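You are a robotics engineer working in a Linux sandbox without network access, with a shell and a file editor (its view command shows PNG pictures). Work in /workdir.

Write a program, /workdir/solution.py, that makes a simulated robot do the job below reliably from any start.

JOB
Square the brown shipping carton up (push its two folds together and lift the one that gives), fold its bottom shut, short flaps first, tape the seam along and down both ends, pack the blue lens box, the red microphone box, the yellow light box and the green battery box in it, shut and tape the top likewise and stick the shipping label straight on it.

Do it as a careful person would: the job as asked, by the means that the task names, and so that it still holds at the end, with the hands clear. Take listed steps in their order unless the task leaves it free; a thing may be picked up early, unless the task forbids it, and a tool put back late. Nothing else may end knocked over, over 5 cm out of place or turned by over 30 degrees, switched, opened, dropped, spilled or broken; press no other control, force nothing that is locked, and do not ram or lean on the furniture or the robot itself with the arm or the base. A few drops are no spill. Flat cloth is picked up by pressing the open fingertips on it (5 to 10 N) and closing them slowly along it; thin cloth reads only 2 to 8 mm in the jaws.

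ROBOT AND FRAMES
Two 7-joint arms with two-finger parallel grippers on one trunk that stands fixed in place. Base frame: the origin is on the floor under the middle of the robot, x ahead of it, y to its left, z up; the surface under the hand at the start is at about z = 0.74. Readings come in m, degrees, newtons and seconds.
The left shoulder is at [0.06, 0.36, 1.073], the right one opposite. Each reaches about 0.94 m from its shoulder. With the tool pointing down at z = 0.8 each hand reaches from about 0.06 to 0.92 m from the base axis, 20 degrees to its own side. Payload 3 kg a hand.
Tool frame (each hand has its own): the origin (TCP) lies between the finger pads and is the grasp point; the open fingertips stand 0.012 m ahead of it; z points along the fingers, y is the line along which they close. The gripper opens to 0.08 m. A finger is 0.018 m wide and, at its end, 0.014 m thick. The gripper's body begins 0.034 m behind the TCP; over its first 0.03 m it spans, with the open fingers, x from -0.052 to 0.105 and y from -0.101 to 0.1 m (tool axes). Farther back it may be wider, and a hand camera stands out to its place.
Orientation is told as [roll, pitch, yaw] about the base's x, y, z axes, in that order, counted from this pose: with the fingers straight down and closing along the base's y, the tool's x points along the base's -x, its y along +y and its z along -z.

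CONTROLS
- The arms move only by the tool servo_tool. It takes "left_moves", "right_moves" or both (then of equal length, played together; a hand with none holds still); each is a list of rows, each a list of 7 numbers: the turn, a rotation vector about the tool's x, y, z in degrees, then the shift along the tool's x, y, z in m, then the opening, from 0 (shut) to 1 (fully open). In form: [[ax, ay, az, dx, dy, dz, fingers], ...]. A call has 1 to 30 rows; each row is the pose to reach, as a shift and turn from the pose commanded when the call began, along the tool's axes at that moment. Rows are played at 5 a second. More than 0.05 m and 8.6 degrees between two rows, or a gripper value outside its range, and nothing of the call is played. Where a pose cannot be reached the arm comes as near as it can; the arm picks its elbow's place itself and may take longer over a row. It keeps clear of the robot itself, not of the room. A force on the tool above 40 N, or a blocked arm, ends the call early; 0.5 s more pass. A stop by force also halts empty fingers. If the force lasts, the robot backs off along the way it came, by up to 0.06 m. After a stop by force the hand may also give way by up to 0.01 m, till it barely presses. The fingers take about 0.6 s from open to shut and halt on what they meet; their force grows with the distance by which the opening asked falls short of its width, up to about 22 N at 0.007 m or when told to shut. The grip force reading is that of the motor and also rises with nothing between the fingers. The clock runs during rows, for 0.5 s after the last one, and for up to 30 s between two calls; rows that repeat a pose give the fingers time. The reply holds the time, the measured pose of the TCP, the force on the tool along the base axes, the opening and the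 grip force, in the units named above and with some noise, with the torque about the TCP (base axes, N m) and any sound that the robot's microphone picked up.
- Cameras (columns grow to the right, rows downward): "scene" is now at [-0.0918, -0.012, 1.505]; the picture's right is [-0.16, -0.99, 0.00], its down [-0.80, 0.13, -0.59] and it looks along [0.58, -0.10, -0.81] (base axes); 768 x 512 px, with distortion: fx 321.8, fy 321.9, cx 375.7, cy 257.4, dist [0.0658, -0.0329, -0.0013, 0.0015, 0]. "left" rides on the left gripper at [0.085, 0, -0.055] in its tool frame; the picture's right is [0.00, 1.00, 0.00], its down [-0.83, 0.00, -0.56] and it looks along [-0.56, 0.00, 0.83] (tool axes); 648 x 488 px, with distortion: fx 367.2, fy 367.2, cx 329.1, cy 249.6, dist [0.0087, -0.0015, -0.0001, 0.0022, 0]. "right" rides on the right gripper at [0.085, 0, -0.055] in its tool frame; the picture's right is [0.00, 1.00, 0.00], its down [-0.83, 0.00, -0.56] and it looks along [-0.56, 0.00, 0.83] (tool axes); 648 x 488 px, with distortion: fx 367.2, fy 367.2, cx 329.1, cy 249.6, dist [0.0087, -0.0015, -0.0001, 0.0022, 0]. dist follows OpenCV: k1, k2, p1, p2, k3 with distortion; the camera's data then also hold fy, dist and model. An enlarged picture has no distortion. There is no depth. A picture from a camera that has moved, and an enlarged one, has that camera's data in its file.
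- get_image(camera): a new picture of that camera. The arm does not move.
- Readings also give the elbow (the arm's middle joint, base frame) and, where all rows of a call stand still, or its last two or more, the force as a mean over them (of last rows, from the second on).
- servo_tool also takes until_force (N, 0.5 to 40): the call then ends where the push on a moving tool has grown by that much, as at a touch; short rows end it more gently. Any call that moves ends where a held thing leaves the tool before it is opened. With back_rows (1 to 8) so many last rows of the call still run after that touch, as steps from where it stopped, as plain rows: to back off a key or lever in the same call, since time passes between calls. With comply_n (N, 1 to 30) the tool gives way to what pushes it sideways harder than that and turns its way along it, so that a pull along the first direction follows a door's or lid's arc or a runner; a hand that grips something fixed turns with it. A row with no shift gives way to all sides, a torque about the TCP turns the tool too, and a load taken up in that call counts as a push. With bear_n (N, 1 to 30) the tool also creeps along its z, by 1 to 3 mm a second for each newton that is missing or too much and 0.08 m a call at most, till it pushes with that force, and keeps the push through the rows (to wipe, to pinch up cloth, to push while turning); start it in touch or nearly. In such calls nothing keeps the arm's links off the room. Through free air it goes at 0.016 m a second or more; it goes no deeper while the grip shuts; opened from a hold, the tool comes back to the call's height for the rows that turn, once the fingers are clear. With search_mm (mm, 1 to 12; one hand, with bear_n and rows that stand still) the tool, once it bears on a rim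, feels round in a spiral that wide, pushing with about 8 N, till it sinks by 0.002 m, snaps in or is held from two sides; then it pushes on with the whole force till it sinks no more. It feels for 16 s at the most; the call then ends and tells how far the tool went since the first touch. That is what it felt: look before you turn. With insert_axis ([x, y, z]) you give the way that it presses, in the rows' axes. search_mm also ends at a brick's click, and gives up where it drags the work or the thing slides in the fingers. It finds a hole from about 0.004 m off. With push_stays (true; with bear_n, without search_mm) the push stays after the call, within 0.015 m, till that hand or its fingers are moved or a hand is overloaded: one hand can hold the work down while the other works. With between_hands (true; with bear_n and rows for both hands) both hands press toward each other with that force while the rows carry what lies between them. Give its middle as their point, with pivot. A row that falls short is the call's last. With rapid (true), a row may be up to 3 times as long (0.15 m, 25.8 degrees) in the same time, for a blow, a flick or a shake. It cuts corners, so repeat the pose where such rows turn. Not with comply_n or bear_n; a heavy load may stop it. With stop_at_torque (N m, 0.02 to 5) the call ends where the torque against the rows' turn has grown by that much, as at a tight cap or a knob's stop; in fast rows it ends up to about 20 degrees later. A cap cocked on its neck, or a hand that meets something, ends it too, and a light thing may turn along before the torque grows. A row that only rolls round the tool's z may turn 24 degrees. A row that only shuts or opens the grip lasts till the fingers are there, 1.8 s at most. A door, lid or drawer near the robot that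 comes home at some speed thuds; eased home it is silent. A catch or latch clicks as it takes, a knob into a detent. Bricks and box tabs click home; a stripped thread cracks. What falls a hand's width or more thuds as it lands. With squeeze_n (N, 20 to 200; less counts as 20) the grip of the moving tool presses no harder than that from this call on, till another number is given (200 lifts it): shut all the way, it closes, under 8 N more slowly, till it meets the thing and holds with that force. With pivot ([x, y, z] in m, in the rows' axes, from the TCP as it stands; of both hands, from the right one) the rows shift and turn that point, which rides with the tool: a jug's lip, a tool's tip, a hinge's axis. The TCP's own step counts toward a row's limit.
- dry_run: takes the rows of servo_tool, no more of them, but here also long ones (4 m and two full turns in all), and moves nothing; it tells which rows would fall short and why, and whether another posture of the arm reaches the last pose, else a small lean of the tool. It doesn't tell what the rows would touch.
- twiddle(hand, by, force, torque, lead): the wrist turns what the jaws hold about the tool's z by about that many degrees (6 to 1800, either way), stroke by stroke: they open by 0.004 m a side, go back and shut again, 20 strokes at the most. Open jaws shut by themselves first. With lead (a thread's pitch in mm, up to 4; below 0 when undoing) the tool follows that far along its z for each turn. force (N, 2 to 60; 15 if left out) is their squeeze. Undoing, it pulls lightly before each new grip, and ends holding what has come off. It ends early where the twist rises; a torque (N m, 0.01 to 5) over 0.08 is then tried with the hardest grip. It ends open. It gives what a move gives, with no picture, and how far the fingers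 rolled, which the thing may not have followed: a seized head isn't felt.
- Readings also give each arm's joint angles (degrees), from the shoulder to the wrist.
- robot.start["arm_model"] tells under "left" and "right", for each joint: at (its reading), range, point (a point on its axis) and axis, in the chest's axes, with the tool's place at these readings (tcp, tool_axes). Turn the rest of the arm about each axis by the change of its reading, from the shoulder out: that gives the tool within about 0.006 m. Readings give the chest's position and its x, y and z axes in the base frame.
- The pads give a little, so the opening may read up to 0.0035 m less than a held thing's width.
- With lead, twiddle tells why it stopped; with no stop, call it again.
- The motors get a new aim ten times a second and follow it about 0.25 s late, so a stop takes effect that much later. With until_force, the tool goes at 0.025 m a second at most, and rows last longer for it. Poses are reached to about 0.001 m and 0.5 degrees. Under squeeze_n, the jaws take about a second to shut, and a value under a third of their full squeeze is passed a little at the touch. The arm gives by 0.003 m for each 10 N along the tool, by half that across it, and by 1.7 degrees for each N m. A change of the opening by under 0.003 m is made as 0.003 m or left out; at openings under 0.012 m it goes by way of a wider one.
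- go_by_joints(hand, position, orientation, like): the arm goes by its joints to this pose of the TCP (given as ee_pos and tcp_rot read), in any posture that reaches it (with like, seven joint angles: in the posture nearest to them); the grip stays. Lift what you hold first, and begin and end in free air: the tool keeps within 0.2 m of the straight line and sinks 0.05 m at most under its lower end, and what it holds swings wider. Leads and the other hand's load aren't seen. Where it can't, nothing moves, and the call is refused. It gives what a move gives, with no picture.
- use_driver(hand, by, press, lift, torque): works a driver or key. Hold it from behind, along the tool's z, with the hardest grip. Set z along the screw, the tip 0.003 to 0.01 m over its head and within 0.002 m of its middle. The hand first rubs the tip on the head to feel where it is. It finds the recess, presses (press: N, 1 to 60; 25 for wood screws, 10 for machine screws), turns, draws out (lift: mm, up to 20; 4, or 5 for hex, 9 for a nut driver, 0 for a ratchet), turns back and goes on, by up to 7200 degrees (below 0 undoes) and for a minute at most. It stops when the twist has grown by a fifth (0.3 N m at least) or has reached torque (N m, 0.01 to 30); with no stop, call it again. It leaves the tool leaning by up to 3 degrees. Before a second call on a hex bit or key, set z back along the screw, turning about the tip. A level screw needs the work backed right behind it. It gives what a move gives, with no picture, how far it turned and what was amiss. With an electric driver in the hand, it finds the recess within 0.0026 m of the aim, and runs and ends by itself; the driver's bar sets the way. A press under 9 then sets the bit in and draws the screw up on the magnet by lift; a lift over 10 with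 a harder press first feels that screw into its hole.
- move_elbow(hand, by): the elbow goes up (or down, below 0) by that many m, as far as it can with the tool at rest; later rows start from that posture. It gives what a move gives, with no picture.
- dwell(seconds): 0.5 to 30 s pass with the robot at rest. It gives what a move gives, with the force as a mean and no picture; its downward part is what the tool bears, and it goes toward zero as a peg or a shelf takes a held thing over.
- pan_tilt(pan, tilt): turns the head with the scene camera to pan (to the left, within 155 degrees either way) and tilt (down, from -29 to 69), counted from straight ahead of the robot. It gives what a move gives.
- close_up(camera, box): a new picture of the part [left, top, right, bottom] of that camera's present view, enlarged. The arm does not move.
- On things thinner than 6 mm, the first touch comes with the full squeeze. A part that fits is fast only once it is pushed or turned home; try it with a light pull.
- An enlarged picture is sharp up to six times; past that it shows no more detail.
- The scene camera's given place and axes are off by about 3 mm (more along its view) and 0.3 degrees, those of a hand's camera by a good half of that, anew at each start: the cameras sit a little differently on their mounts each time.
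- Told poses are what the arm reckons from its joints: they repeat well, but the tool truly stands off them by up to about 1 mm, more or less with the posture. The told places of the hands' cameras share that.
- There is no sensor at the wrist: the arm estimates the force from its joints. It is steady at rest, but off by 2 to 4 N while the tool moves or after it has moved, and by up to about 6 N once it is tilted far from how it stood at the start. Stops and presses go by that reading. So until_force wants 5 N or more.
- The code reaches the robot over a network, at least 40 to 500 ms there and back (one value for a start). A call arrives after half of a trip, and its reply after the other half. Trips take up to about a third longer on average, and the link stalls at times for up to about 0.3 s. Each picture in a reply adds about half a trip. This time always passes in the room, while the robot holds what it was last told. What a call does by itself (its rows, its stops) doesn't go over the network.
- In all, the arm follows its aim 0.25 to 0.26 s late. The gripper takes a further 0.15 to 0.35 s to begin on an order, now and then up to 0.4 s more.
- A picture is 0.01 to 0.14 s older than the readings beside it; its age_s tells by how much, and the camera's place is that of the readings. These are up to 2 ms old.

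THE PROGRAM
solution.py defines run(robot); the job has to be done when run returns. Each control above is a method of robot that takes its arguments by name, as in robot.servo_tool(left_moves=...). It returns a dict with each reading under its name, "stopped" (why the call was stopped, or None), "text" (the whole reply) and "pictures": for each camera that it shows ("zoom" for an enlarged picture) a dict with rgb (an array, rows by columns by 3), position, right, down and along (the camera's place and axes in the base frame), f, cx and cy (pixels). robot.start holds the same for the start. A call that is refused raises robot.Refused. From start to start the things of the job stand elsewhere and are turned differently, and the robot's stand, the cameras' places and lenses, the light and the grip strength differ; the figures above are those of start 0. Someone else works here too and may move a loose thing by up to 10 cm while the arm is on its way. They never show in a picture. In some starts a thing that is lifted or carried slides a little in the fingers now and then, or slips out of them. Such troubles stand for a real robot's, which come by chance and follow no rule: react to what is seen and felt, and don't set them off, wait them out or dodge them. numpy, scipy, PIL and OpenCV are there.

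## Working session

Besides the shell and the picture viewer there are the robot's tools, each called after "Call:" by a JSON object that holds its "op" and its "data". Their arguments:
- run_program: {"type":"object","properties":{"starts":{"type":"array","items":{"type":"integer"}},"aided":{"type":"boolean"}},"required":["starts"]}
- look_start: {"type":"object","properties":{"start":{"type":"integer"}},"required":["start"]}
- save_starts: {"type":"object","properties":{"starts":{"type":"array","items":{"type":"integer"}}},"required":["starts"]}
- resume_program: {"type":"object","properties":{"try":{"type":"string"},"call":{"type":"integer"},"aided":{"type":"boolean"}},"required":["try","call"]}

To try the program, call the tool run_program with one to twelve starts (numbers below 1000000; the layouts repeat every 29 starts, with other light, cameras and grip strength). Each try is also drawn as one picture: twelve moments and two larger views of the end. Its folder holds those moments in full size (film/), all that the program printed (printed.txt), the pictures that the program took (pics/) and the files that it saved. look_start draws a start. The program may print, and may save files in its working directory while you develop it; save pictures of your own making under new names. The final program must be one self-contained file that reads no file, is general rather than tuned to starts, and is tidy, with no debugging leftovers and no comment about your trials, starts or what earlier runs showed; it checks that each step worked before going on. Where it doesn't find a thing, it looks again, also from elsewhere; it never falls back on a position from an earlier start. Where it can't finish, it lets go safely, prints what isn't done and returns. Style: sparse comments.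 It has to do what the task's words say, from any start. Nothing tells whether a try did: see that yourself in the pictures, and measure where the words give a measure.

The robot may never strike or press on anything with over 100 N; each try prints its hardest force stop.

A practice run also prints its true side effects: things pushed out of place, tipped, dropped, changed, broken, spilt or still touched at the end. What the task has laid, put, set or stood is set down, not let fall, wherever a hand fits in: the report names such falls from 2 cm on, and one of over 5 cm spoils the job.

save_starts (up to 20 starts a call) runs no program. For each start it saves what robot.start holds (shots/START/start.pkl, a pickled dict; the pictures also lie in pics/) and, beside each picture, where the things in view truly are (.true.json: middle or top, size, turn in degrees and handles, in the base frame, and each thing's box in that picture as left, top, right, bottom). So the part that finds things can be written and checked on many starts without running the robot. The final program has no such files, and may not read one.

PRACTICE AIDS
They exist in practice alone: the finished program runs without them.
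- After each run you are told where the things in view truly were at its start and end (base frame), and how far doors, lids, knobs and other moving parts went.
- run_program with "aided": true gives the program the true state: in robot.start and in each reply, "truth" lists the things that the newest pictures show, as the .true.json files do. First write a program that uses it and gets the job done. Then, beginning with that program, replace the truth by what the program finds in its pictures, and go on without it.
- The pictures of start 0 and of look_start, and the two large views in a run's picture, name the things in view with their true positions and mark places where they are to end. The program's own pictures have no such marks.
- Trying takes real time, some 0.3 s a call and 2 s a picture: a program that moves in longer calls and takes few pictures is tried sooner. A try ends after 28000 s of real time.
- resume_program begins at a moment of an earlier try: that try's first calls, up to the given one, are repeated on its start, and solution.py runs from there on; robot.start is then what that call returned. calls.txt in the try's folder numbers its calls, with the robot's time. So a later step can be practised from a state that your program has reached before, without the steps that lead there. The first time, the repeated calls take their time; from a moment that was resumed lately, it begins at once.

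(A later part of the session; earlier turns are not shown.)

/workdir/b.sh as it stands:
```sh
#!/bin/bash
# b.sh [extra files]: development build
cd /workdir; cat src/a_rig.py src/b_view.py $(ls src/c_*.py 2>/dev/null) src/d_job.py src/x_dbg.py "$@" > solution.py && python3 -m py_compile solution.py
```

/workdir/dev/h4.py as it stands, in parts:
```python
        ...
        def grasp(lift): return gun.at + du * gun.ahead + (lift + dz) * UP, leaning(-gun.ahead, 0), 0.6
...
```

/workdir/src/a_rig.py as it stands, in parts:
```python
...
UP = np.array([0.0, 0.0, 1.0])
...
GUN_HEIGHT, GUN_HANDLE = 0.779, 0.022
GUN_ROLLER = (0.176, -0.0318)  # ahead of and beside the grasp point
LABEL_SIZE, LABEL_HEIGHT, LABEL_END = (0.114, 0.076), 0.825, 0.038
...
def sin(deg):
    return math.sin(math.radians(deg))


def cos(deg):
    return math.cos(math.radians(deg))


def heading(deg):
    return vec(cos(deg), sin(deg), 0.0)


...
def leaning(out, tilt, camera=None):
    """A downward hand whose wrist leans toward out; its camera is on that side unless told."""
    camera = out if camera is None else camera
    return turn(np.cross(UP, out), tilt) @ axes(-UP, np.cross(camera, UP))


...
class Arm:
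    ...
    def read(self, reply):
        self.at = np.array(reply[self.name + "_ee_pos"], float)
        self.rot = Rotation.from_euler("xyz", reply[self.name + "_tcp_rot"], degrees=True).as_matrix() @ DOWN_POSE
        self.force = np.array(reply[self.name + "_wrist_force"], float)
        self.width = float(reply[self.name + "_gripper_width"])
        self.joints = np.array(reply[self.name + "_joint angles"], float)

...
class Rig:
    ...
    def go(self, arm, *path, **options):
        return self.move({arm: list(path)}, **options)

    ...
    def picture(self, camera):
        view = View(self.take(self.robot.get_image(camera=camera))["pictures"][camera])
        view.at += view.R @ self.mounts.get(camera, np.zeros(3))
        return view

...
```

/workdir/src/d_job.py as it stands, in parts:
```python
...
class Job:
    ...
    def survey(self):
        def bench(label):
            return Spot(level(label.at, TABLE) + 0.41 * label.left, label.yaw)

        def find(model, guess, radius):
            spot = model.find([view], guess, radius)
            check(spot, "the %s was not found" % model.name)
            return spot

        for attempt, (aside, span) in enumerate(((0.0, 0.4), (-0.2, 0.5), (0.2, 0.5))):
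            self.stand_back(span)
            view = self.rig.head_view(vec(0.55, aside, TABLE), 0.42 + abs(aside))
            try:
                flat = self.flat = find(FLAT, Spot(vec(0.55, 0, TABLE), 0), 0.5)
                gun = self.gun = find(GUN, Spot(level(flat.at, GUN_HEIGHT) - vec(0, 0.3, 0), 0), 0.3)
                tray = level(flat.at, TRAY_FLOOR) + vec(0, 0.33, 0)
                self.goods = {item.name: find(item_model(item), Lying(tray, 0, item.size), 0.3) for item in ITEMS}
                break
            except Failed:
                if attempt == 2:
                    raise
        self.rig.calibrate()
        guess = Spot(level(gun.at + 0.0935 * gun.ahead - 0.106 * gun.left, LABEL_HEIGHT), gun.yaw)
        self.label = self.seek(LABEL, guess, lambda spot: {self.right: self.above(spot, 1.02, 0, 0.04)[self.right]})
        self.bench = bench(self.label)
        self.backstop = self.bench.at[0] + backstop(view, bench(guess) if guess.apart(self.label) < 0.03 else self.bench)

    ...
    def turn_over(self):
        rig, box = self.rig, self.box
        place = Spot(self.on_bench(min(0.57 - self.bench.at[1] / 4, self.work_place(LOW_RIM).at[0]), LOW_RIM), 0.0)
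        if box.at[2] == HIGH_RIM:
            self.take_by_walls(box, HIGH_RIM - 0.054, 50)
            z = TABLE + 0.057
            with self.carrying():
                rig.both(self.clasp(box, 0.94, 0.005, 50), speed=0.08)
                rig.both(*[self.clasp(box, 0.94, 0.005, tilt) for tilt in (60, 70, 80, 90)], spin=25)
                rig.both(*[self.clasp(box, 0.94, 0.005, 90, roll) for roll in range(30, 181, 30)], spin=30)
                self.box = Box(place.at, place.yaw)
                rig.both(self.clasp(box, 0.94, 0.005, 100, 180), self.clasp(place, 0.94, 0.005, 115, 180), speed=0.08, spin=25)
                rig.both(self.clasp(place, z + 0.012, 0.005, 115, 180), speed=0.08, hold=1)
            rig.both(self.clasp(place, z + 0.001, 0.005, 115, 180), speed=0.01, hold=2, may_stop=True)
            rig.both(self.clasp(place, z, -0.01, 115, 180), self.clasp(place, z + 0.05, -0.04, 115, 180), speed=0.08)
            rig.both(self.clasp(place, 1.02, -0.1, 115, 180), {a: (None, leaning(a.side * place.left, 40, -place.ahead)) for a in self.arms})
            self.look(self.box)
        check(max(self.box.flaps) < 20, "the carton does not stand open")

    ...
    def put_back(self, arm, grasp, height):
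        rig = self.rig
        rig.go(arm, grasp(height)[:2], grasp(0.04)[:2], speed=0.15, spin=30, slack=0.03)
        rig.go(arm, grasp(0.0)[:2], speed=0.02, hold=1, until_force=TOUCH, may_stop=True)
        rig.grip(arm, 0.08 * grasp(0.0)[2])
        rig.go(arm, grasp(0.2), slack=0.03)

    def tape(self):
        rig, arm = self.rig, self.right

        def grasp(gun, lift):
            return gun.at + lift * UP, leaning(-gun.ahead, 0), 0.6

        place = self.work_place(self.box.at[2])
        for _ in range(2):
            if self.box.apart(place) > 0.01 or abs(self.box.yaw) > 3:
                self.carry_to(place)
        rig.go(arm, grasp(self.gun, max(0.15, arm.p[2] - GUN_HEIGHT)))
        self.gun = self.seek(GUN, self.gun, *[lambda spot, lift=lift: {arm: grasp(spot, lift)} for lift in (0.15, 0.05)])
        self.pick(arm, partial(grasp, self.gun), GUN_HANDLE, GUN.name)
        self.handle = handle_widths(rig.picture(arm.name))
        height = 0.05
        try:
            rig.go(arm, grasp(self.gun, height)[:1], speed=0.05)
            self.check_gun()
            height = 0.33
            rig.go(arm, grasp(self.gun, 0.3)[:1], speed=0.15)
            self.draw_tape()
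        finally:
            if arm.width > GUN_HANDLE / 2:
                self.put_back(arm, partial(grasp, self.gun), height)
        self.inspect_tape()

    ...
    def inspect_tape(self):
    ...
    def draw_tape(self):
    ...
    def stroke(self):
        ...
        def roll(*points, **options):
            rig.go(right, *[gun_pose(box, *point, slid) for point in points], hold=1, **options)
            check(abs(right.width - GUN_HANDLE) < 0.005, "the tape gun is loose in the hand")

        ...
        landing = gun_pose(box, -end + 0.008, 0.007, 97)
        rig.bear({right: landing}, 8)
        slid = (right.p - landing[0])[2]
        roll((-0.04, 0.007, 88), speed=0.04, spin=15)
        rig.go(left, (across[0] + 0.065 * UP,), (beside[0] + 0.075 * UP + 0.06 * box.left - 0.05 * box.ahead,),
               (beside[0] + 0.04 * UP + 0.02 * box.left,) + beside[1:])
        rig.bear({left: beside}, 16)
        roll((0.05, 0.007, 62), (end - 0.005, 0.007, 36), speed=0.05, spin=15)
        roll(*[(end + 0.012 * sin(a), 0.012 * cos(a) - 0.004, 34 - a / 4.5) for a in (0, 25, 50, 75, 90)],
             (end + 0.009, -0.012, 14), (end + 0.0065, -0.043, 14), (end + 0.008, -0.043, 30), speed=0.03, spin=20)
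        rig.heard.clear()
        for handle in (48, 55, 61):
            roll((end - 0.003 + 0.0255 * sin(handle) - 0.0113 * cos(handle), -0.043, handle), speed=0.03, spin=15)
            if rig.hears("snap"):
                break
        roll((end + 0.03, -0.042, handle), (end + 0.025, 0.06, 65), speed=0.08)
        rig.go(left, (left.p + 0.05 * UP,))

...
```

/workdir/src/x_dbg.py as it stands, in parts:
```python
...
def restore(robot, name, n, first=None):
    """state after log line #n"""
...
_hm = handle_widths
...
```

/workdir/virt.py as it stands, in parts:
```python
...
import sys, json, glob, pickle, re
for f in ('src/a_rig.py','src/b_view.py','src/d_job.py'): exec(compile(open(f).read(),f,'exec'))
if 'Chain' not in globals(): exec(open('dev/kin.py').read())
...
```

```bash
cd /workdir && cat src/b_view.py; cat src/x_dbg.py; cat va.sh
```

```text
# Hue, its tolerance (degrees) and strength, in the plane of log(red/green) and log(green/blue).
COLOURS = {"card": (56, 18, 0.35), "red": (3, 22, 0.7), "yellow": (80, 11, 0.85), "green": (146, 35, 0.7), "blue": (238, 30, 0.62)}
# Where the dark pad of an open finger meets its light shell, in the axes of the hand's camera.
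PAD_RIM = np.array([[0.0495, 0.0268, 0.0967], [0.0496, 0.0351, 0.0846], [0.0490, 0.0497, 0.0951]])


class View:
    """A picture with its camera."""

    def __init__(self, picture):
        self.rgb = np.ascontiguousarray(picture["rgb"][..., :3])
        self.size = vec(*self.rgb.shape[1::-1])
        self.at = np.array(picture["position"], float)
        u, _, vt = np.linalg.svd(np.column_stack([picture["right"], picture["down"], picture["along"]]))
        self.R = u @ vt
        self.f = vec(picture["f"], picture.get("fy") or picture["f"])
        self.centre = vec(picture["cx"], picture["cy"])
        self.dist = np.zeros(5) if picture.get("dist") is None else np.array(picture["dist"], float)
        logs = np.log(cv2.GaussianBlur(self.rgb.astype(np.float32), (0, 0), 0.7) + 6)
        ratios = logs[..., :2] - logs[..., 1:]
        grey = (np.abs(ratios).max(-1) < 0.2) & (logs[..., 1] >= np.median(logs[..., 1]))
        if not grey.any():
            grey = ~grey
        ratios = self.ratios = ratios - np.median(ratios[grey], 0)
        self.hue = np.degrees(np.arctan2(ratios[..., 1], ratios[..., 0]))
        self.chroma = np.linalg.norm(ratios, axis=-1)
        self.bright = np.exp(logs[..., 1] - np.median(logs[..., 1][grey]))

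    def pixels(self, points):
        c = (np.asarray(points, float) - self.at) @ self.R
        depth = np.maximum(c[..., 2], 1e-6)
        x, y = np.clip(c[..., 0] / depth, -1.6, 1.6), np.clip(c[..., 1] / depth, -1.6, 1.6)
        k1, k2, p1, p2, k3 = self.dist
        r2 = x * x + y * y
        k = 1 + r2 * (k1 + r2 * (k2 + r2 * k3))
        u = x * k + 2 * p1 * x * y + p2 * (r2 + 2 * x * x)
        v = y * k + p1 * (r2 + 2 * y * y) + 2 * p2 * x * y
        return np.stack([u, v], -1) * self.f + self.centre

    def scale(self, point):
        """Pixels per metre at a point."""
        return self.f[1] / max(0.05, (point - self.at) @ self.R[:, 2])

    def frame(self, point, radius):
        """The part of the picture round a point, for a close-up."""
        half = self.size * min(0.5, radius * self.scale(point) / self.size[1])
        middle = np.clip(self.pixels(point), half, self.size - half)
        return [*(middle - half), *(middle + half)]

    def tint(self, colour):
        """How far each pixel has a colour, from 0 to 1."""
        if colour == "white":
            return np.clip((self.bright - 0.55) / 0.25, 0, 1) * np.clip((0.24 - self.chroma) / 0.12, 0, 1)
        hue, tolerance, strength = COLOURS[colour]
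        return np.clip(2 * self.chroma / strength - 0.5, 0, 1) * (np.abs(wrapped(self.hue - hue)) < tolerance)

    def patch(self, image, points):
        pixels = self.pixels(points)
        return sample(image, pixels) * ((pixels > 0) & (pixels < self.size - 1)).all(-1)

    def silhouette(self, parts):
        body = np.zeros(self.hue.shape, np.float32)
        for part in parts:
            cv2.fillConvexPoly(body, cv2.convexHull(np.round(self.pixels(part) * 16).astype(np.int32)), 1, shift=4)
        return body

    def outline(self, parts, step):
        """Points on the outline of a union of convex parts, as weights on their corners, and its outward normals."""
        corners = self.pixels(np.vstack(parts))
        weights, normals, first, each = [], [], 0, np.eye(len(corners))
        for part in parts:
            hull = first + cv2.convexHull(corners[first:first + len(part)].astype(np.float32), returnPoints=False)[:, 0]
            first += len(part)
            for i, j in zip(hull, np.roll(hull, -1)):
                edge = corners[j] - corners[i]
                count = round(np.linalg.norm(edge) / step)
                for t in (np.arange(count) + 0.5) / max(1, count):
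                    weights.append(each[i] * (1 - t) + each[j] * t)
                    normals.append(unit(vec(edge[1], -edge[0])))
        weights, normals = np.reshape(weights, (-1, len(corners))), np.reshape(normals, (-1, 2))
        points = self.pixels(weights @ np.vstack(parts))
        keep = ((points > 4) & (points < self.size - 5)).all(1)
        keep &= sample(self.silhouette(parts), points + 2.5 * normals) < 0.3
        return weights[keep], normals[keep]


def sample(image, pixels):
    return map_coordinates(image, [pixels[..., 1], pixels[..., 0]], order=1, mode="nearest")


def mount_error(view):
    """How far a hand's camera stands off its told place, along its own axes, judged by where it sees the open fingers."""
    rim = np.vstack([np.linspace(a, b, 12)[1:-1] for a, b in zip(PAD_RIM, PAD_RIM[1:])])
    rim = np.vstack([rim, rim * (-1, 1, 1)])
    outward, shade, error = np.sign(rim) * (1, 0, 0), np.log(view.bright), np.zeros(3)
    for step in (0.0015, 0.0005, 0.0002):
        options = error + step * np.array(list(product(range(-4, 5), range(-4, 5), range(-8, 9))))
        shell, pad = (sample(shade, view.pixels(view.at + (rim + side * max(step, 0.0003) * outward - options[:, None]) @ view.R.T)) for side in (1, -1))
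        error = options[np.argmax(np.minimum(shell - pad, 1.2).sum(1))]
    return error


def grid(spot, ahead, left, up=(0.0,)):
    """All points at these distances from a spot."""
    a, b, c = (v[..., None] for v in np.meshgrid(ahead, left, up, indexing="ij"))
    return spot.at + a * spot.ahead + b * spot.left + c * UP


def block(spot, ahead, left, up):
    return grid(spot, ahead, left, up).reshape(-1, 3)


def disc(centre, radius, up):
    return np.array([centre + radius * heading(a) + z * UP for a in range(0, 360, 15) for z in up])


def both_ways(length):
    return -length / 2, length / 2


def flat_shape(spot):
    end, width = (LENGTH + WIDTH) / 2 - CARD, both_ways(WALL + 2 * FLAP)
    return [block(spot, both_ways(WALL), both_ways(LENGTH + WIDTH), (0, 0.01)), block(spot, width, (-end, end), (0, 0.006)),
            block(spot, width, (-end, LENGTH - 2 * CARD - end), (0.01, 0.014))]


def gun_shape(spot):
    return [block(spot, (-0.118, 0.017), both_ways(GUN_HANDLE), (-0.013, 0.013)),
            disc(spot.at + 0.0713 * spot.ahead + 0.027 * spot.left, 0.036, (0.024, 0.026))]


def label_shape(spot):
    return [block(spot, *map(both_ways, LABEL_SIZE), (0.0,))]


def item_shape(spot):
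    return [block(spot, *map(both_ways, spot.size[:2]), (0, spot.size[2]))]


def carton_shape(box):
    ahead, across = box.ahead, heading(box.yaw + 90 + box.shear)
    parts = [np.array([level(box.at + x * ahead + y * across, z) for x in both_ways(LENGTH + CARD)
                       for y in both_ways(WIDTH + CARD) for z in (TABLE, box.at[2] - CARD / 2)])]
    sides = (across, ahead, WIDTH, LENGTH - 2 * CARD, 0), (ahead, across, LENGTH, WIDTH - 2.5 * CARD, CARD)
    for (out, along, span, width, drop), angles in zip(sides, (box.flaps[:2], box.flaps[2:])):
        for sign, angle in zip((1, -1), angles):
            crease = box.at + sign * out * (span + CARD) / 2 - drop * UP
            rise, face = UP * cos(angle) - sign * out * sin(angle), sign * out * cos(angle) + UP * sin(angle)
            parts.append(np.array([crease + r * rise + w * along + t * face for r in (0, FLAP) for w in both_ways(width) for t in both_ways(CARD)]))
    return parts


def with_flaps(views, box):
    """The carton with each flap at the angle that best fills the card's colour in the pictures."""
    gains = [2 * view.tint("card") - 1 for view in views]
    for i in range(4):
        options = [replace(box, flaps=(*box.flaps[:i], angle, *box.flaps[i + 1:])) for angle in (box.flaps[i], *range(-60, 91, 6))]
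        cover = [sum((gain * view.silhouette(carton_shape(option))).sum() for view, gain in zip(views, gains))
                 - 200 * (option.flaps[i] != box.flaps[i]) for option in options]
        box = options[np.argmax(cover)]
    return box


@dataclass
class Model:
    """A thing's colour and convex parts; print narrower than gaps is taken for its colour."""
    name: str
    colour: str
    shape: object
    area: float
    gaps: float = 0.0
    period: float = 180.0

    def tint(self, view, point):
        size = 2 * round(self.gaps * view.scale(point) / 2) + 1
        return cv2.morphologyEx(view.tint(self.colour).astype(np.float32), cv2.MORPH_CLOSE, np.ones((size, size), np.uint8))

    def edges(self, view, tint, spot, reach):
        """For points on the model's outline, where the colour ends, within reach pixels."""
        parts = self.shape(spot)
        weights, normals = view.outline(parts, max(3.0, 0.025 * math.sqrt(self.area) * view.scale(spot.at)))
        points = view.pixels(weights @ np.vstack(parts))
        offsets, half = np.linspace(-1.5 * reach, 1.5 * reach, 61), 10
        total = np.cumsum(sample(tint, points[:, None] + offsets[:, None] * normals[:, None]), 1)
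        drop = (2 * total[:, half:-half] - total[:, :-2 * half] - total[:, 2 * half:]) / half
        offsets = offsets[half:-half] + reach / 40
        best = np.argmax(drop - 0.1 * np.abs(offsets) / reach, 1)
        found = (drop[np.arange(len(best)), best] > 0.45) & (np.abs(offsets[best]) < 0.95 * reach)
        return weights[found], normals[found], (points + offsets[best, None] * normals)[found], len(found)

    def fit(self, views, guess):
        """The pose that lays the model's outline on the colour's edges, and the share of the outline that lies there."""
        tints, spot = [self.tint(view, guess.at) for view in views], guess
        size = math.sqrt(self.area) * views[0].scale(guess.at)
        close = 1.5 + 0.01 * size
        for reach in np.geomspace(max(8.0, size / 4), 1.5 * close, 6):
            edges = [self.edges(view, tint, spot, reach) for view, tint in zip(views, tints)]
            if sum(len(e[0]) for e in edges) < 12:
                return guess, 0.0

            def misses(change):
                corners = np.vstack(self.shape(guess.changed(change)))
                gaps = [((view.pixels(w @ corners) - p) * n).sum(1) for view, (w, n, p, _) in zip(views, edges)]
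                return np.concatenate(gaps + [0.01 * reach * change])

            change = least_squares(misses, spot.since(guess), loss="cauchy", f_scale=reach / 4, max_nfev=8).x
            spot = guess.changed(change)
        return spot, (np.abs(misses(change)[:-len(change)]) < close).sum() / sum(e[3] for e in edges)

    def blobs(self, view, guess, radius):
        """Patches of the colour round a guess that have about the thing's size, the nearest first."""
        cell, span = 0.003, np.arange(-radius, radius, 0.003)
        points = grid(guess, span, span)[:, :, 0]
        mask = view.patch(self.tint(view, guess.at), points) > 0.5
        _, _, stats, middles = cv2.connectedComponentsWithStats(mask.astype(np.uint8))
        spots = [replace(guess, at=points[round(row), round(column)]) for size, (column, row) in zip(stats[1:, 4], middles[1:])
                 if 0.4 < size * cell ** 2 / self.area < 4]
        return sorted(spots, key=guess.apart)

    def find(self, views, guess, radius=0.2):
        """The thing at or round a guess, or None."""
        best = self.fit(views, guess)
        if best[1] < 0.8:
            for start, angle in product(self.blobs(views[0], guess, radius + math.sqrt(self.area))[:4], (0, 30, -30, 60, -60, 90)):
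                best = max(best, self.fit(views, replace(start, yaw=start.yaw + angle)), key=lambda fit: fit[1] - fit[0].apart(guess) / 4)
                if best[1] >= 0.8:
                    break
        self.score = best[1]
        return replace(best[0], yaw=wrapped(best[0].yaw, self.period)) if best[1] >= 0.55 else None


class CartonModel(Model):
    def fit(self, views, guess):
        return super().fit(views, with_flaps(views, super().fit(views, guess)[0]))


class ItemModel(Model):
    def fit(self, views, guess):
        """As it lay before, or else rolled onto its side."""
        length, width, height = guess.size
        same = super().fit(views, guess)
        rolled = super().fit(views, replace(guess, size=(length, height, width))) if same[1] < 0.85 else same
        return rolled if rolled[1] > max(0.75, same[1] + 0.15) else same

    def find(self, views, guess, radius=0.2):
        spot = super().find(views, guess, radius)
        return replace(spot, yaw=wrapped(spot.yaw, 90)) if spot and spot.size[0] == spot.size[1] else spot


def item_model(item):
    return ItemModel(item.name, item.colour, item_shape, item.size[0] * item.size[1], 0.016)


FLAT = Model("flat carton", "card", flat_shape, 0.1)
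CARTON = CartonModel("carton", "card", carton_shape, 0.06)
GUN = Model("tape gun", "red", gun_shape, 0.005, period=360)
LABEL = Model("label", "white", label_shape, 0.0087, 0.012)


def backstop(view, bench):
    """How far ahead the bench is free: the foot of the leaflet lies just under its lowest drawing."""
    ahead = np.arange(0.13, 0.36, 0.003)
    brown = (view.patch(view.tint("card") * (view.chroma > 0.29), grid(bench, ahead, np.arange(-0.2, 0.2, 0.003))[:, :, 0]) > 0.5).sum(1) > 2
    brown[:np.argmin(brown)] = False
    return ahead[np.argmax(brown)] - 0.025 if brown.any() else 0.3


def tape_cover(view, box, end):
    """How much of half the seam, and of the wall under its end, differs in colour from the card beside it."""
    def cover(ahead, up):
        seam, beside = (np.median([view.patch(view.ratios[..., i], grid(box, end * ahead, left, up)) for i in (0, 1)], 2)
                        for left in ((-0.014, -0.007, 0.007, 0.014), (-0.05, -0.04, 0.04, 0.05)))
        return (np.linalg.norm(seam - beside, axis=0) > 0.04).mean()

    return cover(np.arange(0, LENGTH / 2 - 0.005, 0.004), (0.002,)), cover(vec((LENGTH + CARD) / 2), -np.arange(0.012, 0.05, 0.004))


def is_packed(views, box, item):
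    points = grid(box, np.arange(-0.1, 0.1, 0.003), np.arange(-0.07, 0.07, 0.003), (TABLE + item.place[2] + item.size[2] - box.at[2],))
    return max(view.patch(view.tint(item.colour), points).sum() for view in views) * 0.003 ** 2 > 0.2 * item.size[0] * item.size[1]


def handle_widths(view):
    """How wide the held tape gun's handle looks, near the camera and near the fingers."""
    middle = round(view.centre[0])
    return np.median((view.tint("red")[:320, middle - 130:middle + 130] > 0.5).sum(1).reshape(2, -1), 1)


# ---- development only
import json, sys
np.set_printoptions(precision=4, suppress=True, linewidth=200)
LOG = open('log.txt', 'w'); LOOKS = open('looks.jsonl', 'w'); TR = {}; LASTPIC = []
def log(*a): print(*a, file=LOG, flush=True)
def short_name(n): return n.replace('brown shipping carton', 'C')
def summary(truth):
    out = []
    for t in truth:
        n = short_name(t['name'])
        if 'now' in t:
            if abs(t['now']) > 2.5 and n not in ('C back wall', 'C right wall'): out.append(''.join(w[0] for w in n.split()[1:]) + '=%.0f' % t['now'])
        elif 'centre' in t and 'yaw' in t:
            o = TR.get(n)
            if o is None or np.linalg.norm(np.subtract(o['centre'], t['centre'])) > 0.0025 or abs(o['yaw'] - t['yaw']) > 1.5 or abs(o['tilt'] - t['tilt']) > 1.5:
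                out.append('%s%s y%.0f t%.0f' % (n.split()[-2 if 'box' in n else -1], t['centre'], t['yaw'], t['tilt']))
            else: continue
        TR[n] = t
    return ' '.join(sorted(out))
_take = Rig.take
def take(self, reply):
    r = _take(self, reply); self.reply = reply
    f = sys._getframe(1); names = []
    while f:
        if isinstance(f.f_locals.get('self'), Job): names.append('%s:%d' % (f.f_code.co_name, f.f_lineno))
        f = f.f_back
    s = '#%s %.0fs %s ' % (getattr(self.robot, '_n', '?'), reply.get('time', 0), names[0] if names else '')
    if 'pictures' in reply and reply['pictures']: LASTPIC.append((getattr(self.robot, '_n', 0), list(reply['pictures'])))
    for a in self.arms:
        q = np.array(reply.get(a.name + '_joint angles', [0] * 7)); m = np.minimum(q - [-164, -99, -164, 6, -164, -33, -209], [164, 99, 164, 174, 164, 179, 119] - q)
        s += '%s%s F%s w%.0f %s' % (a.name[0].upper(), np.round(a.at, 3).tolist(), np.round(a.force).astype(int).tolist(), a.width * 1000, ('g%.0f ' % reply.get(a.name + '_gripper_force', 0) if 'pick' in s else '') + ('q%d!%d ' % (m.argmin() + 1, m.min()) if m.min() < 10 else ''))
    if not reply.get('pictures') or 'time' in reply:
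        log(s.replace(', ', ','), summary(reply.get('truth') or []).replace(', ', ','))
        log('   q', *[np.round(reply[a.name + '_joint angles']).astype(int).tolist() + np.round(reply[a.name + '_elbow'], 2).tolist() for a in self.arms])
    else: summary(reply.get('truth') or [])
    for l in reply.get('text', '').split('\n'):
        if l.strip() and not l.startswith(('left_', 'right_', 'time', 'chest', 'head', 'left joints', 'right joints', 'truth', 'stops so far')) and not reply.get('pictures'): log('   >', l[:260])
    return r
Rig.take = take
def T(rig, name):
    for t in rig.reply.get('truth') or []:
        if short_name(t['name']) == name: return t
    return TR.get(name)
RIG = []
def true_of(m, guess):
    rig = RIG[0]
    if m is FLAT:
        t = T(rig, 'C'); y = t['yaw'] + 90; return Spot(level(t['centre'], TABLE) - 0.08 * heading(y + 90), y)
    if m is GUN:
        t = T(rig, 'red tape gun'); y = t['yaw']; return Spot(level(t['centre'], GUN_HEIGHT) - 0.0335 * heading(y) - 0.0176 * heading(y + 90), y)
    if m is LABEL:
        t = T(rig, 'shipping label'); return Spot(vec(*t['centre']), t['yaw'] + 90)
    if m is CARTON:
        t = T(rig, 'C'); w = T(rig, 'C back wall'); return Spot(level((vec(*t['centre']) + vec(*w['centre'])) / 2, guess.at[2]), guess.yaw + wrapped(t['yaw'] - guess.yaw, 180))
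    t = T(rig, m.name); return Spot(vec(*t['centre']), wrapped(t['yaw'], 90))
def js(s): return None if s is None else {k: (np.asarray(v).tolist()) for k, v in s.__dict__.items()}
_find = Model.find
def find(self, views, guess, *a):
    r = _find(self, views, guess, *a)
    try: t = true_of(self, guess)
    except Exception: t = None
    print(json.dumps({'kind': self.name, 'guess': js(guess), 'found': js(r), 'true': js(t), 'score': self.score, 'pics': [v.n for v in views]}), file=LOOKS, flush=True)
    log('   SEE %s %.2f' % (self.name, self.score), 'NONE' if r is None else 'from guess %s err %s %s' % (Spot.since(r, guess).round(), t and Spot.since(r, t).round(1), (np.round(r.flaps), round(float(r.shear), 1)) if self is CARTON else 'ON SIDE' if isinstance(r, Lying) and r.size[1] < r.size[2] else ''))
    return r
Model.find = find
_vinit = View.__init__
def vinit(self, p): _vinit(self, p); self.n = LASTPIC[-1] if LASTPIC else None
View.__init__ = vinit
_taped = tape_cover
def tape_cover(*a): r = _taped(*a); log('   TAPE', np.round(r, 2)); return r
_packed = is_packed
def is_packed(*a): r = _packed(*a); log('   PACKED', a[2].colour, r); return r
_finit = Failed.__init__
def finit(self, *a): _finit(self, *a); log('   FAILED', *a); print('failed:', *a)
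Failed.__init__ = finit

CAM_AT, CAM_ALONG = vec(0.085, 0, -0.055), unit(vec(-0.562, 0, 0.827))
def view_pose(target, along, dist, y):
    along = unit(along); y = unit(np.asarray(y, float) - np.dot(y, along) * along)
    R = axes(along, y) @ axes(CAM_ALONG, vec(0, 1, 0)).T
    return np.asarray(target) - along * dist - R @ CAM_AT, R
def swing(rig, arm, p, R, like=None):
    rpy = Rotation.from_matrix(R @ DOWN_POSE).as_euler("xyz", degrees=True)
    rig.take(rig.robot.go_by_joints(hand=arm.name, position=[float(v) for v in p], orientation=[float(v) for v in rpy], **({} if like is None else {"like": [float(v) for v in like]}))); arm.sync()

import pickle, copy
STATES = {}; JOB = []
_jinit = Job.__init__
def jinit(self, robot): JOB.append(self); _jinit(self, robot); RIG.append(self.rig)
Job.__init__ = jinit
def dump(rig):
    if not JOB: return
    st = {k: (type(v).__name__, v.__dict__) if isinstance(v, Spot) else {n: s.__dict__ for n, s in v.items()} if k == 'goods' else v for k, v in JOB[0].__dict__.items() if isinstance(v, (Spot, float)) or k == 'goods'}
    with open('states.pkl', 'ab') as f: pickle.dump((getattr(rig.robot, '_n', 0), [(a.p, a.R, a.g) for a in rig.arms], st), f)
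_play = Rig.play
def play(self, *a): dump(self); return _play(self, *a)
Rig.play = play
def restore(robot, name, n, first=None):
    """state after log line #n"""
    job = Job(robot); f = open('/workdir/runs/%s/states.pkl' % name, 'rb')
    while True:
        k, arms, st = pickle.load(f)
        if k >= n: break
    for cam in ('left', 'right'):
        g = '/workdir/runs/%s/pics/000_%s' % (first or name, cam); d = json.load(open(g + '.json')); d['rgb'] = cv2.imread(g + '.png')[..., ::-1].copy(); job.rig.mounts[cam] = mount_error(View(d))
    for a, (p, R, g) in zip(job.arms, arms): a.p, a.R, a.g = p, R, g
    for k, v in st.items():
        setattr(job, k, {n: Lying(**{'size': [i.size for i in ITEMS if i.name == n][0], **d}) for n, d in v.items()} if k == 'goods' else globals()[v[0]](**v[1]) if isinstance(v, tuple) else v)
    return job

_run = run
def run(robot):
    try: _run(robot)
    finally:
        if QUIET: robot.pan_tilt(pan=150, tilt=-25); robot.get_image(camera='scene')
QUIET = True

_hm = handle_widths
def handle_widths(v):
    m = _hm(v); log('   GUN', m); return m
python3 virt.py all > v/t.txt; sed 's/  */ /g' v/t.txt | awk '{k=$3; e=$NF; n[k]++; if(e>.001){m[k]++; l[k]=l[k]" "$1}; if(!(k in w)||e>w[k]){w[k]=e; s[k]=$0}} END{for(k in n) print n[k], m[k]+0, s[k], "|", l[k]}' | sort -k5,5 | cut -c1-210
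```

```bash
cd /workdir && cp -r src src_061 && python3 - <<'E'
import re
def sub(f,a,b):
    s=open(f).read(); assert s.count(a)==1,(f,a,s.count(a)); open(f,'w').write(s.replace(a,b))
sub('src/b_view.py','(-0.118, 0.017)','(-0.123, 0.012)')
sub('src/b_view.py','0.0713 * spot.ahead','0.0663 * spot.ahead')
sub('src/a_rig.py','GUN_ROLLER = (0.176,','GUN_ROLLER = (0.171,')
sub('src/d_job.py','gun.at + 0.0935 * gun.ahead','gun.at + 0.0885 * gun.ahead')
sub('src/x_dbg.py','- 0.0335 * heading(y)','- 0.0285 * heading(y)')
sub('src/d_job.py','rig.go(arm, grasp(self.gun, 0.3)[:1], speed=0.15)','rig.go(arm, grasp(self.gun, 0.3)[:1], speed=0.06)')
sub('src/d_job.py','min(0.57 - self.bench.at[1] / 4,','min(0.535 - self.bench.at[1] / 4,')
E
grep -n "0935\|0335" virt.py w3.py; cat dev/h3.py dev/h4.py; cat tl.sh lg.sh
```

```text
virt.py:84:    return dict(goods,**{'label':lab,'tape gun':rel(-.0935,.106,GUN_HEIGHT),'flat carton':Spot(level(t['centre'],TABLE)-.08*heading(y+90),y)})[m.name]
def _run(robot):
    job = restore(robot, '056_start99', 285); rig = job.rig
    job.handle = _hm(rig.picture('right'))
    job.draw_tape()
    job.put_back(job.right, lambda lift: (job.gun.at + lift * UP, leaning(-job.gun.ahead, 0), 0.6), 0.33)
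    job.inspect_tape()
    robot.pan_tilt(pan=150, tilt=-25); robot.get_image(camera='scene')
def _run(robot):
    job = restore(robot, '061_start109', 69); rig = job.rig; arm = job.right
    rig.take(robot.get_image(camera='scene'))
    for du, dz, speed in VAR:
        gun = true_of(GUN, None)
        def grasp(lift): return gun.at + du * gun.ahead + (lift + dz) * UP, leaning(-gun.ahead, 0), 0.6
        rig.go(arm, grasp(0.05))
        job.pick(arm, grasp, GUN_HANDLE, 'gun')
        t0 = np.array(rig.reply['right_ft_torque']); out = []
        for h, s in ((0.05, 0.05), (0.3, speed)):
            rig.go(arm, grasp(h)[:1], speed=s, hold=2)
            out.append((T(rig, 'red tape gun')['tilt'], (np.array(rig.reply['right_ft_torque']) - t0).round(2).tolist()))
        print(du, dz, speed, out)
        job.put_back(arm, grasp, 0.2)
    robot.pan_tilt(pan=150, tilt=-25); robot.get_image(camera='scene')
VAR = [(0, 0, .15), (0, 0, .06), (.004, 0, .15), (.007, 0, .15), (0, -.004, .15), (0, .004, .15), (0, -.008, .15), (.004, 0, .24), (.007, 0, .24), (-.005, 0, .05)]
#!/bin/bash
# tl.sh run : compact tape log
./lg.sh $1 0 999 400 | awk '/stroke/{p=1} /put_back/{p=0} p||/TAPE|FAILED/' | sed 's/^#[0-9]* [0-9]*s stroke:[0-9]*\([0-9][0-9]\) L\[[^]]*\] F\[[^]]*\]\( w..\)\? R\[[^]]*\]/\1/; s/\(w2[0-9]\).*/\1/; s/ w22//; s/   > heard: /</' | grep -v "^#" | awk '{k=$2; if(k!=o||$1~/^</||$1~/TAPE/)printf "%s ", $0; o=k} END{print ""}' | sed 's/   */ /g'
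#!/bin/bash
# lg.sh run from to [width]
awk -v a=${2:-0} -v b=${3:-9999} '/^#/{n=substr($1,2)+0} n>=a&&n<=b' runs/$1/log.txt | grep -v "${Q:-^   q}" | grep -v ' 0s \|> taken\|times; it has\|^carton\|^flat' | sed 's/ w80//g; s/ [bflr][bt]f=\(90\|89\|-41\)//g; s/ lw=8[89]//; s/\([^0-9]\)0\.\([0-9]\)/\1.\2/g; s/ (the readings are from.*//' | cut -c1-${4:-200}
```

```bash
cd /workdir && sed -n 80,86p virt.py; sed -i 's/rel(-.0935,.106/rel(-.0885,.106/' virt.py; bash va.sh | grep -i "fold_top\|turn_over\|stroke\|spread\|put_in"; ./lg.sh 061_start102 262 300 170
```

```text
    T=things(LAY); t=T['shipping label']; lab=Spot(vec(*t['centre']),t['yaw']+90)
    def rel(dx,dy,z,yaw=0): return Spot(level(lab.at+dx*lab.ahead+dy*lab.left,z),lab.yaw+yaw)
    t=T.get('brown shipping carton',dict(centre=[.41,-.01,0],yaw=-92)); y=t['yaw']+90
    goods={it.name:rel(*a) for it,a in zip(ITEMS,((.008,.784,.766,4),(-.018,.696,.76,-2),(-.125,.786,.759,3),(-.142,.696,.758,-5)))}
    return dict(goods,**{'label':lab,'tape gun':rel(-.0935,.106,GUN_HEIGHT),'flat carton':Spot(level(t['centre'],TABLE)-.08*heading(y+90),y)})[m.name]
handle_widths=lambda *a:vec(1,1); ItemModel.find=lambda m,v,g,r=0:(lambda s:Lying(level(s.at,TRAY_FLOOR),s.yaw,g.size))(ideal(m,v,g) if sys._getframe(1).f_code.co_name!='find' else ideal2(m))
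Model.find=ideal; Rig.calibrate=Rig.picture=Rig.head_view=lambda *a:None; check=lambda *a:None; tape_cover=lambda *a:(1,); is_packed=lambda *a:False; backstop=lambda *a:BACK; BACK=.18
2 0 20 -0.01 fold_top:291 L[56,27,-5,120,-8,28,58] R[5,46,22,87,-3,78,-154] m L50/q4 R53/q2 gap 0.016 j7-fore2 jump 2 err 0.0002 | 
2 0 20 -0.01 fold_top:292 L[53,12,-2,117,-2,50,52] R[4,32,24,87,-2,84,-153] m L55/q4 R55/q7 gap 0.012 j7-fore2 jump 4 err 0.0000 | 
2 0 18 -0.01 stroke:446 L[-9,-6,29,157,70,38,-131] R[24,14,10,130,117,69,29] m L1/q4 R999/q0 gap 0.026 hand-hand jump 20 err 0.0002 | 
3 0 6 -0.01 stroke:450 L[35,6,-9,137,61,37,-114] R[21,-17,32,172,141,78,-55] m L999/q0 R2/q4 gap 0.143 wrist-hand jump 2 err 0.0001 | 
#263 570s seek:678 L[.517,.244,1.033] F[-1,0,1] R[.466,-.305,.829] F[0,0,0] w48  btf=43 ftf=43 ltf=88 rtf=88
   SEE tape gun .81 from guess [ 1. -0. -0.] err [ .1 -.4 -.3] 
#265 574s pick:971 L[.517,.244,1.033] F[-1,0,2] g0 R[.467,-.305,.779] F[1,-1,1] w48 g0  btf=43 ftf=43 ltf=88 rtf=88
#266 576s pick:972 L[.517,.244,1.033] F[-1,0,2] g0 R[.467,-.304,.779] F[1,-1,2] w22 g31  btf=43 ftf=43 ltf=88 rtf=88
   GUN [199.  154.5]
#268 579s tape:1000 L[.518,.244,1.033] F[0,0,1] R[.467,-.304,.829] F[1,2,-2] w22  btf=43 ftf=43 gun[.501,-.287,.829] y0 t1 ltf=88 rtf=88
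   GUN [200. 153.]
#270 582s tape:1003 L[.518,.244,1.033] F[0,0,2] R[.468,-.305,1.079] F[0,1,-3] w22  btf=43 ftf=43 gun[.502,-.288,1.078] y-1 t1 ltf=88 rtf=88
#271 588s stroke:1048 L[.494,.153,1.016] F[0,0,0] w68 R[.71,.051,1.115] F[-1,-2,-3] w22  btf=43 ftf=43 gun[.723,.052,1.08] y176 t90 ltf=88 rtf=88
#272 590s stroke:1050 L[.453,.053,.927] F[-1,0,1] w68 R[.71,.051,1.115] F[0,-2,-2] w22  btf=43 ftf=43 ltf=88 rtf=88
#273 592s stroke:1051 L[.453,.053,.869] F[1,1,10] w68 R[.709,.051,1.115] F[-1,-2,-2] w22  btf=77 ftf=78
#274 594s stroke:1051 L[.453,.052,.86] F[1,0,13] w67 R[.709,.051,1.115] F[-1,-2,-2] w22  btf=88
#275 595s stroke:1051 L[.453,.053,.859] F[0,0,15] w67 R[.709,.051,1.115] F[-1,-2,-2] w22 
   GUN [199.5 154. ]
#277 599s stroke:1053 L[.453,.053,.859] F[1,0,15] w67 R[.708,.051,.969] F[-1,-1,-1] w22  gun[.722,.051,.934] y176 t90
#278 604s stroke:1055 L[.453,.053,.859] F[0,0,15] w67 R[.674,.052,1.032] F[0,-2,-2] w22  gun[.687,.052,.996] y178 t90
   > heard: rip, rip
#279 605s stroke:1057 L[.453,.053,.859] F[0,0,15] w67 R[.674,.052,1.032] F[1,-2,-2] w22 
#280 607s stroke:1057 L[.453,.053,.859] F[1,0,14] w67 R[.674,.052,1.026] F[0,-2,6] w22  gun[.687,.052,.99] y178 t90
   > heard: rip
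#281 611s stroke:1059 L[.453,.053,.859] F[1,0,14] w67 R[.585,.053,1.032] F[0,-2,9] w22  gun[.603,.053,.999] y7 t90
   > heard: rip, rip
#282 615s stroke:1060 L[.517,.142,.895] F[-2,0,1] R[.585,.053,1.032] F[0,-3,7] w22  gun[.603,.053,.999] y4 t90
#283 617s stroke:1062 L[.517,.122,.865] F[-1,1,1] R[.585,.053,1.032] F[0,-3,7] w22 
#284 619s stroke:1062 L[.516,.122,.86] F[-5,0,13] R[.584,.053,1.032] F[1,-2,7] w22 
#285 620s stroke:1062 L[.516,.122,.86] F[-6,1,16] R[.584,.053,1.032] F[1,-2,7] w22 
#286 625s stroke:1063 L[.516,.122,.86] F[-6,1,15] R[.424,.054,1.027] F[2,-4,8] w22  gun[.456,.054,1.005] y0 t90
   > heard: rip, rip, rip
#287 629s stroke:1063 L[.516,.122,.86] F[-6,1,16] R[.29,.055,.984] F[1,-3,4] w22  gun[.328,.055,.979] y-1 t90
   > heard: rip, rip
#288 633s stroke:1064 L[.518,.122,.86] F[-4,0,15] R[.232,.056,.915] F[-9,-2,9] w22  gun[.269,.057,.926] y0 t90
#289 638s stroke:1064 L[.52,.123,.86] F[7,3,12] w79 R[.256,.056,.924] F[-22,-7,17] w26  C[.53,.141,.792] y4 t90 battery[.54,.022,.789] y5 t0 gun[.293,.057,.933] y2 t92 le
#290 640s stroke:1068 L[.522,.124,.86] F[1,1,4] R[.277,.056,.943] F[-1,-2,0] w23  C[.537,.144,.792] y6 t90 battery[.551,.025,.79] y6 t0 gun[.313,.058,.936] y4 t92 lens[.4
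   > stopped in row 7 (right hand): the force on the tool passed its limit at 40 N
   FAILED stopped in row 7 (right hand): the force on the tool passed its limit at 40 N
#291 643s draw_tape:1030 L[.522,.124,.86] F[0,1,4] R[.276,.056,1.063] F[-1,-2,-2] w23  gun[.312,.057,1.057] y4 t92
   > heard: snap
#292 646s draw_tape:1030 L[.521,.124,.98] F[-1,0,1] R[.276,.056,1.063] F[-2,-2,-1] w23 
#293 648s draw_tape:1033 L[.521,.246,1.039] F[0,0,1] R[.276,.056,1.064] F[0,-2,0] w23 
#294 650s draw_tape:1034 L[.521,.245,1.039] F[-1,0,1] R[.548,.053,1.114] F[-2,-1,-2] w22  gun[.565,.055,1.082] y85 t93
#295 654s put_back:979 L[.521,.245,1.039] F[0,0,1] R[.486,-.22,1.112] F[2,1,-2] w22  gun[.521,-.212,1.104] y-14 t26
#296 658s put_back:979 L[.521,.245,1.039] F[-1,-1,1] R[.468,-.304,.82] F[0,-1,-4] w22  gun[.501,-.287,.819] y0 t3
#297 661s put_back:980 L[.521,.245,1.039] F[0,-1,2] R[.469,-.304,.782] F[3,3,0] w22  gun[.502,-.287,.782] y0 t1
#298 664s put_back:981 L[.521,.245,1.039] F[-1,-1,2] R[.469,-.304,.781] F[3,-1,2] w48  gun[.501,-.288,.779] y0 t0
#299 666s put_back:982 L[.521,.245,1.039] F[0,-1,1] R[.468,-.304,.98] F[0,0,1] w48 
#300 668s rise:664 L[.521,.245,1.106] F[0,0,0] R[.466,-.305,1.102] F[2,0,1] w48 
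```

```bash
cd /workdir && wc -l v/t.txt; head -5 v/t.txt | cut -c1-200; awk '{print $1}' v/t.txt | sort | uniq -c | tr '\n' ' '; echo; tail -25 virt.py
```

```text
27 v/t.txt
0 -0.01 stand_up:214                 L[30,38,-30,105,80,120,-56] R[-39,-13,33,172,106,92,-70] m L52/q2 R1/q4 gap 0.420 hand-hand jump 10 err 0.0000
1 -0.01 open_up:195                  L[21,-16,-15,171,14,24,-96] R[1,2,42,155,20,18,-67] m L2/q4 R18/q4 gap 0.205 fore2-j7 jump 3 err 0.0002
1 -0.01 seek:62                      L[-3,-22,-7,173,4,30,-108] R[19,-26,-4,148,22,54,-87] m L1/q4 R999/q0 gap 0.459 fore2-fore2 jump 10 err 0.0001
1 -0.01 seek:64                      L[-36,-2,33,171,29,12,-126] R[19,-26,-4,148,22,54,-87] m L2/q4 R999/q0 gap 0.446 fore2-fore2 jump 11 err 0.0002
1 -0.01 pick:357                     L[-30,12,23,170,16,0,-119] R[19,-26,-4,148,22,54,-87] m L2/q4 R999/q0 gap 0.467 fore2-fore2 jump 1 err 0.0002
      1 0       6 1       5 14       2 18       1 19       3 20       2 23       1 28       1 3       3 4       2 6 
def ideal2(m):
    T=things(LAY); t=T['shipping label']; lab=Spot(vec(*t['centre']),t['yaw']+90)
    def rel(dx,dy,z,yaw=0): return Spot(level(lab.at+dx*lab.ahead+dy*lab.left,z),lab.yaw+yaw)
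    t=T.get('brown shipping carton',dict(centre=[.41,-.01,0],yaw=-92)); y=t['yaw']+90
    goods={it.name:rel(*a) for it,a in zip(ITEMS,((.008,.784,.766,4),(-.018,.696,.76,-2),(-.125,.786,.759,3),(-.142,.696,.758,-5)))}
    return dict(goods,**{'label':lab,'tape gun':rel(-.0885,.106,GUN_HEIGHT),'flat carton':Spot(level(t['centre'],TABLE)-.08*heading(y+90),y)})[m.name]
handle_widths=lambda *a:vec(1,1); ItemModel.find=lambda m,v,g,r=0:(lambda s:Lying(level(s.at,TRAY_FLOOR),s.yaw,g.size))(ideal(m,v,g) if sys._getframe(1).f_code.co_name!='find' else ideal2(m))
Model.find=ideal; Rig.calibrate=Rig.picture=Rig.head_view=lambda *a:None; check=lambda *a:None; tape_cover=lambda *a:(1,); is_packed=lambda *a:False; backstop=lambda *a:BACK; BACK=.18
BACKS=json.load(open('back.json'))
def simulate(i,back=0):
    global LAY,BACK; LAY,BACK=i,BACKS[str(i)]+back; v=Virt(i); job=Job(v)
    for name,step in job.steps(): step()
    return v.rec
def show(r): return '%-28s L%s R%s m L%d/q%d R%d/q%d gap %.3f %s jump %d err %.4f'%(r['at'],np.round(r['q']['left']).astype(int).tolist(),np.round(r['q']['right']).astype(int).tolist(),*r['worst']['left'],*r['worst']['right'],*r['gap'],r['jump'],r['err'])
def flagged(a):
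    return ['%d %.2f '%a+show(r).replace(', ',',') for r in simulate(*a) if min(w[0] for w in r['worst'].values())<MM or r['gap'][0]<GG or r['err']>.001 or r['jump']>35 or ' J' in r['at'] and float(r['at'].split()[-1])>.05]
MM,GG=3,.02
import warnings; warnings.simplefilter('ignore')
if __name__=='__main__' and sys.argv[1]=='all':
    from multiprocessing import Pool
    with Pool(2) as P:
        for L in P.map(flagged,[(i,-.005) for i in range(29)]):
            for l in L: print(l)
elif __name__=='__main__':
    for r in simulate(int(sys.argv[1]),float(sys.argv[2]) if len(sys.argv)>2 else 0): print(show(r).replace(', ',','))
```

```bash
cd /workdir && for l in 11 22 24; do python3 virt.py $l | grep fold_top | sed -n 2,6p | sed 's/  */ /g' | cut -c1-150; echo; done; cat v/t.txt | sed 's/  */ /g' | cut -c1-150 | awk '{print $1,$3,$7,$8,$10,$11,$13,$15}' | tr '\n' ';'
```

```text
fold_top:287 L[8,-26,22,151,14,50,-26] R[26,53,10,49,2,94,-147] m L999/q0 R42/q4 gap 0.138 j7-fore2 jump 13 err 0.0001
fold_top:287 Jr 0.005 L[8,-26,22,151,14,50,-26] R[17,56,30,49,-13,95,-141] m L999/q0 R999/q0 gap 0.138 j7-fore2 jump 0 err 0.0001
fold_top:288 L[0,-11,44,142,10,46,36] R[17,56,30,49,-13,95,-141] m L24/q4 R999/q0 gap 0.083 j7-fore2 jump 10 err 0.0000
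fold_top:288 Jl 0.007 L[44,-8,0,142,0,46,44] R[17,56,30,49,-13,95,-141] m L999/q0 R999/q0 gap 0.083 j7-fore2 jump 0 err 0.0000
fold_top:289 L[44,2,0,145,0,33,44] R[15,59,29,56,-14,86,-142] m L28/q4 R40/q2 gap 0.084 j7-fore2 jump 3 err 0.0000

fold_top:287 L[7,-27,22,151,15,50,-26] R[26,54,10,48,2,95,-147] m L999/q0 R41/q4 gap 0.139 j7-fore2 jump 14 err 0.0001
fold_top:287 Jr 0.005 L[7,-27,22,151,15,50,-26] R[17,57,30,48,-13,96,-141] m L999/q0 R999/q0 gap 0.139 j7-fore2 jump 0 err 0.0001
fold_top:288 L[-1,-12,45,142,11,46,35] R[17,57,30,48,-13,96,-141] m L23/q4 R999/q0 gap 0.083 j7-fore2 jump 10 err 0.0000
fold_top:288 Jl 0.007 L[44,-8,0,143,0,46,44] R[17,57,30,48,-13,96,-141] m L999/q0 R999/q0 gap 0.083 j7-fore2 jump 0 err 0.0000
fold_top:289 L[44,2,0,146,0,33,44] R[16,59,29,55,-14,86,-142] m L28/q4 R39/q2 gap 0.085 j7-fore2 jump 3 err 0.0000

fold_top:287 L[5,-29,23,152,16,51,-29] R[27,57,12,43,1,97,-145] m L999/q0 R37/q4 gap 0.142 j7-fore2 jump 16 err 0.0001
fold_top:287 Jr 0.003 L[5,-29,23,152,16,51,-29] R[19,59,30,43,-14,97,-140] m L999/q0 R999/q0 gap 0.142 j7-fore2 jump 0 err 0.0002
fold_top:288 L[-3,-15,46,145,15,47,32] R[19,59,30,43,-14,97,-140] m L22/q4 R999/q0 gap 0.085 j7-fore2 jump 10 err 0.0000
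fold_top:288 Jl 0.010 L[43,-10,0,145,0,45,43] R[19,59,30,43,-14,97,-140] m L999/q0 R999/q0 gap 0.085 j7-fore2 jump 0 err 0.0000
fold_top:289 L[43,0,0,148,0,32,43] R[18,61,29,52,-14,87,-141] m L26/q4 R37/q2 gap 0.087 j7-fore2 jump 3 err 0.0000

0 stand_up:214 L52/q2 R1/q4 0.420 hand-hand 10 0.0000;1 open_up:195 L2/q4 R18/q4 0.205 fore2-j7 3 0.0002;1 seek:62 L1/q4 R999/q0 0.459 fore2-fore2 10 0.0001;1 seek:64 L2/q4 R999/q0 0.446 fore2-fore2 11 0.0002;1 pick:357 L2/q4 R999/q0 0.467 fore2-fore2 1 0.0002;1 pack:479 L2/q4 R999/q0 0.414 fore2-fore2 9 0.0001;1 stroke:446 L2/q4 R999/q0 0.026 hand-hand 20 0.0001;3 seek:62 R[12,-3,6,130,26,49,-88] m R999/q0 gap fore2-fore2 0;4 stand_up:214 L52/q2 R1/q4 0.420 hand-hand 11 0.0000;4 seek:62 L2/q4 R999/q0 0.474 fore2-fore2 10 0.0001;4 seek:64 L2/q4 R999/q0 0.478 fore2-fore2 11 0.0001;6 stroke:450 L999/q0 R2/q4 0.143 wrist-hand 2 0.0001;6 stroke:450 L999/q0 R2/q4 0.173 hand-hand 3 0.0001;14 seek:62 L1/q4 R999/q0 0.463 fore2-fore2 16 0.0002;14 seek:64 L1/q4 R999/q0 0.467 fore2-fore2 11 0.0000;14 pick:357 L2/q4 R999/q0 0.478 fore2-fore2 1 0.0001;14 pack:478 L2/q4 R999/q0 0.481 fore2-fore2 3 0.0000;14 pack:479 L1/q4 R999/q0 0.440 fore2-fore2 9 0.0000;18 stand_up:214 L53/q2 R1/q4 0.420 hand-hand 75 0.0002;18 stroke:446 L1/q4 R999/q0 0.026 hand-hand 20 0.0002;19 seek:62 R[26,-14,0,143,26,45,-82] m R999/q0 gap fore2-fore2 0;20 stroke:450 L999/q0 R2/q4 0.142 wrist-hand 2 0.0001;20 fold_top:291 L50/q4 R53/q2 0.016 j7-fore2 2 0.0002;20 fold_top:292 L55/q4 R55/q7 0.012 j7-fore2 4 0.0000;23 fold_top:291 L49/q4 R52/q2 0.017 j7-fore2 2 0.0002;23 fold_top:292 L54/q4 R56/q2 0.015 j7-fore2 4 0.0000;28 stand_up:214 L49/q2 R2/q4 0.420 hand-hand 9 0.0000;
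```

```bash
cd /workdir && python3 - <<'E'
def sub(f,a,b):
    s=open(f).read(); assert s.count(a)==1,(f,a,s.count(a)); open(f,'w').write(s.replace(a,b))
sub('src/d_job.py','''        roll(*[(end + 0.012 * sin(a), 0.012 * cos(a) - 0.004, 34 - a / 4.5) for a in (0, 25, 50, 75, 90)],
             (end + 0.009, -0.012, 14), (end + 0.0065, -0.043, 14), (end + 0.008, -0.043, 30), speed=0.03, spin=20)
''','''        # The roller keeps wide of the edge, where it would wedge.
        roll((end + 0.002, 0.008, 34), (end + 0.014, 0.006, 24), (end + 0.019, -0.009, 14), speed=0.03, spin=20)
        roll((end + 0.009, -0.011, 14), (end + 0.0065, -0.043, 14), (end + 0.008, -0.043, 30), speed=0.025, spin=20)
''')
E
cat > dev/h5.py <<'E'
GUN_ROLLER = (0.176, -0.0318)
def _run(robot):
    job = restore(robot, '061_start102', 270); rig = job.rig
    job.handle = _hm(rig.picture('right'))
    job.draw_tape()
    job.put_back(job.right, lambda lift: (job.gun.at + lift * UP, leaning(-job.gun.ahead, 0), 0.6), 0.33)
    job.inspect_tape()
E
./b.sh dev/h5.py; sed -n 268,272p runs/061_start102/calls.txt | cut -c1-120
```

```text
268 579.0 s get_image
269 581.9 s servo_tool
270 587.9 s servo_tool
271 590.1 s servo_tool
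272 592.1 s servo_tool
```

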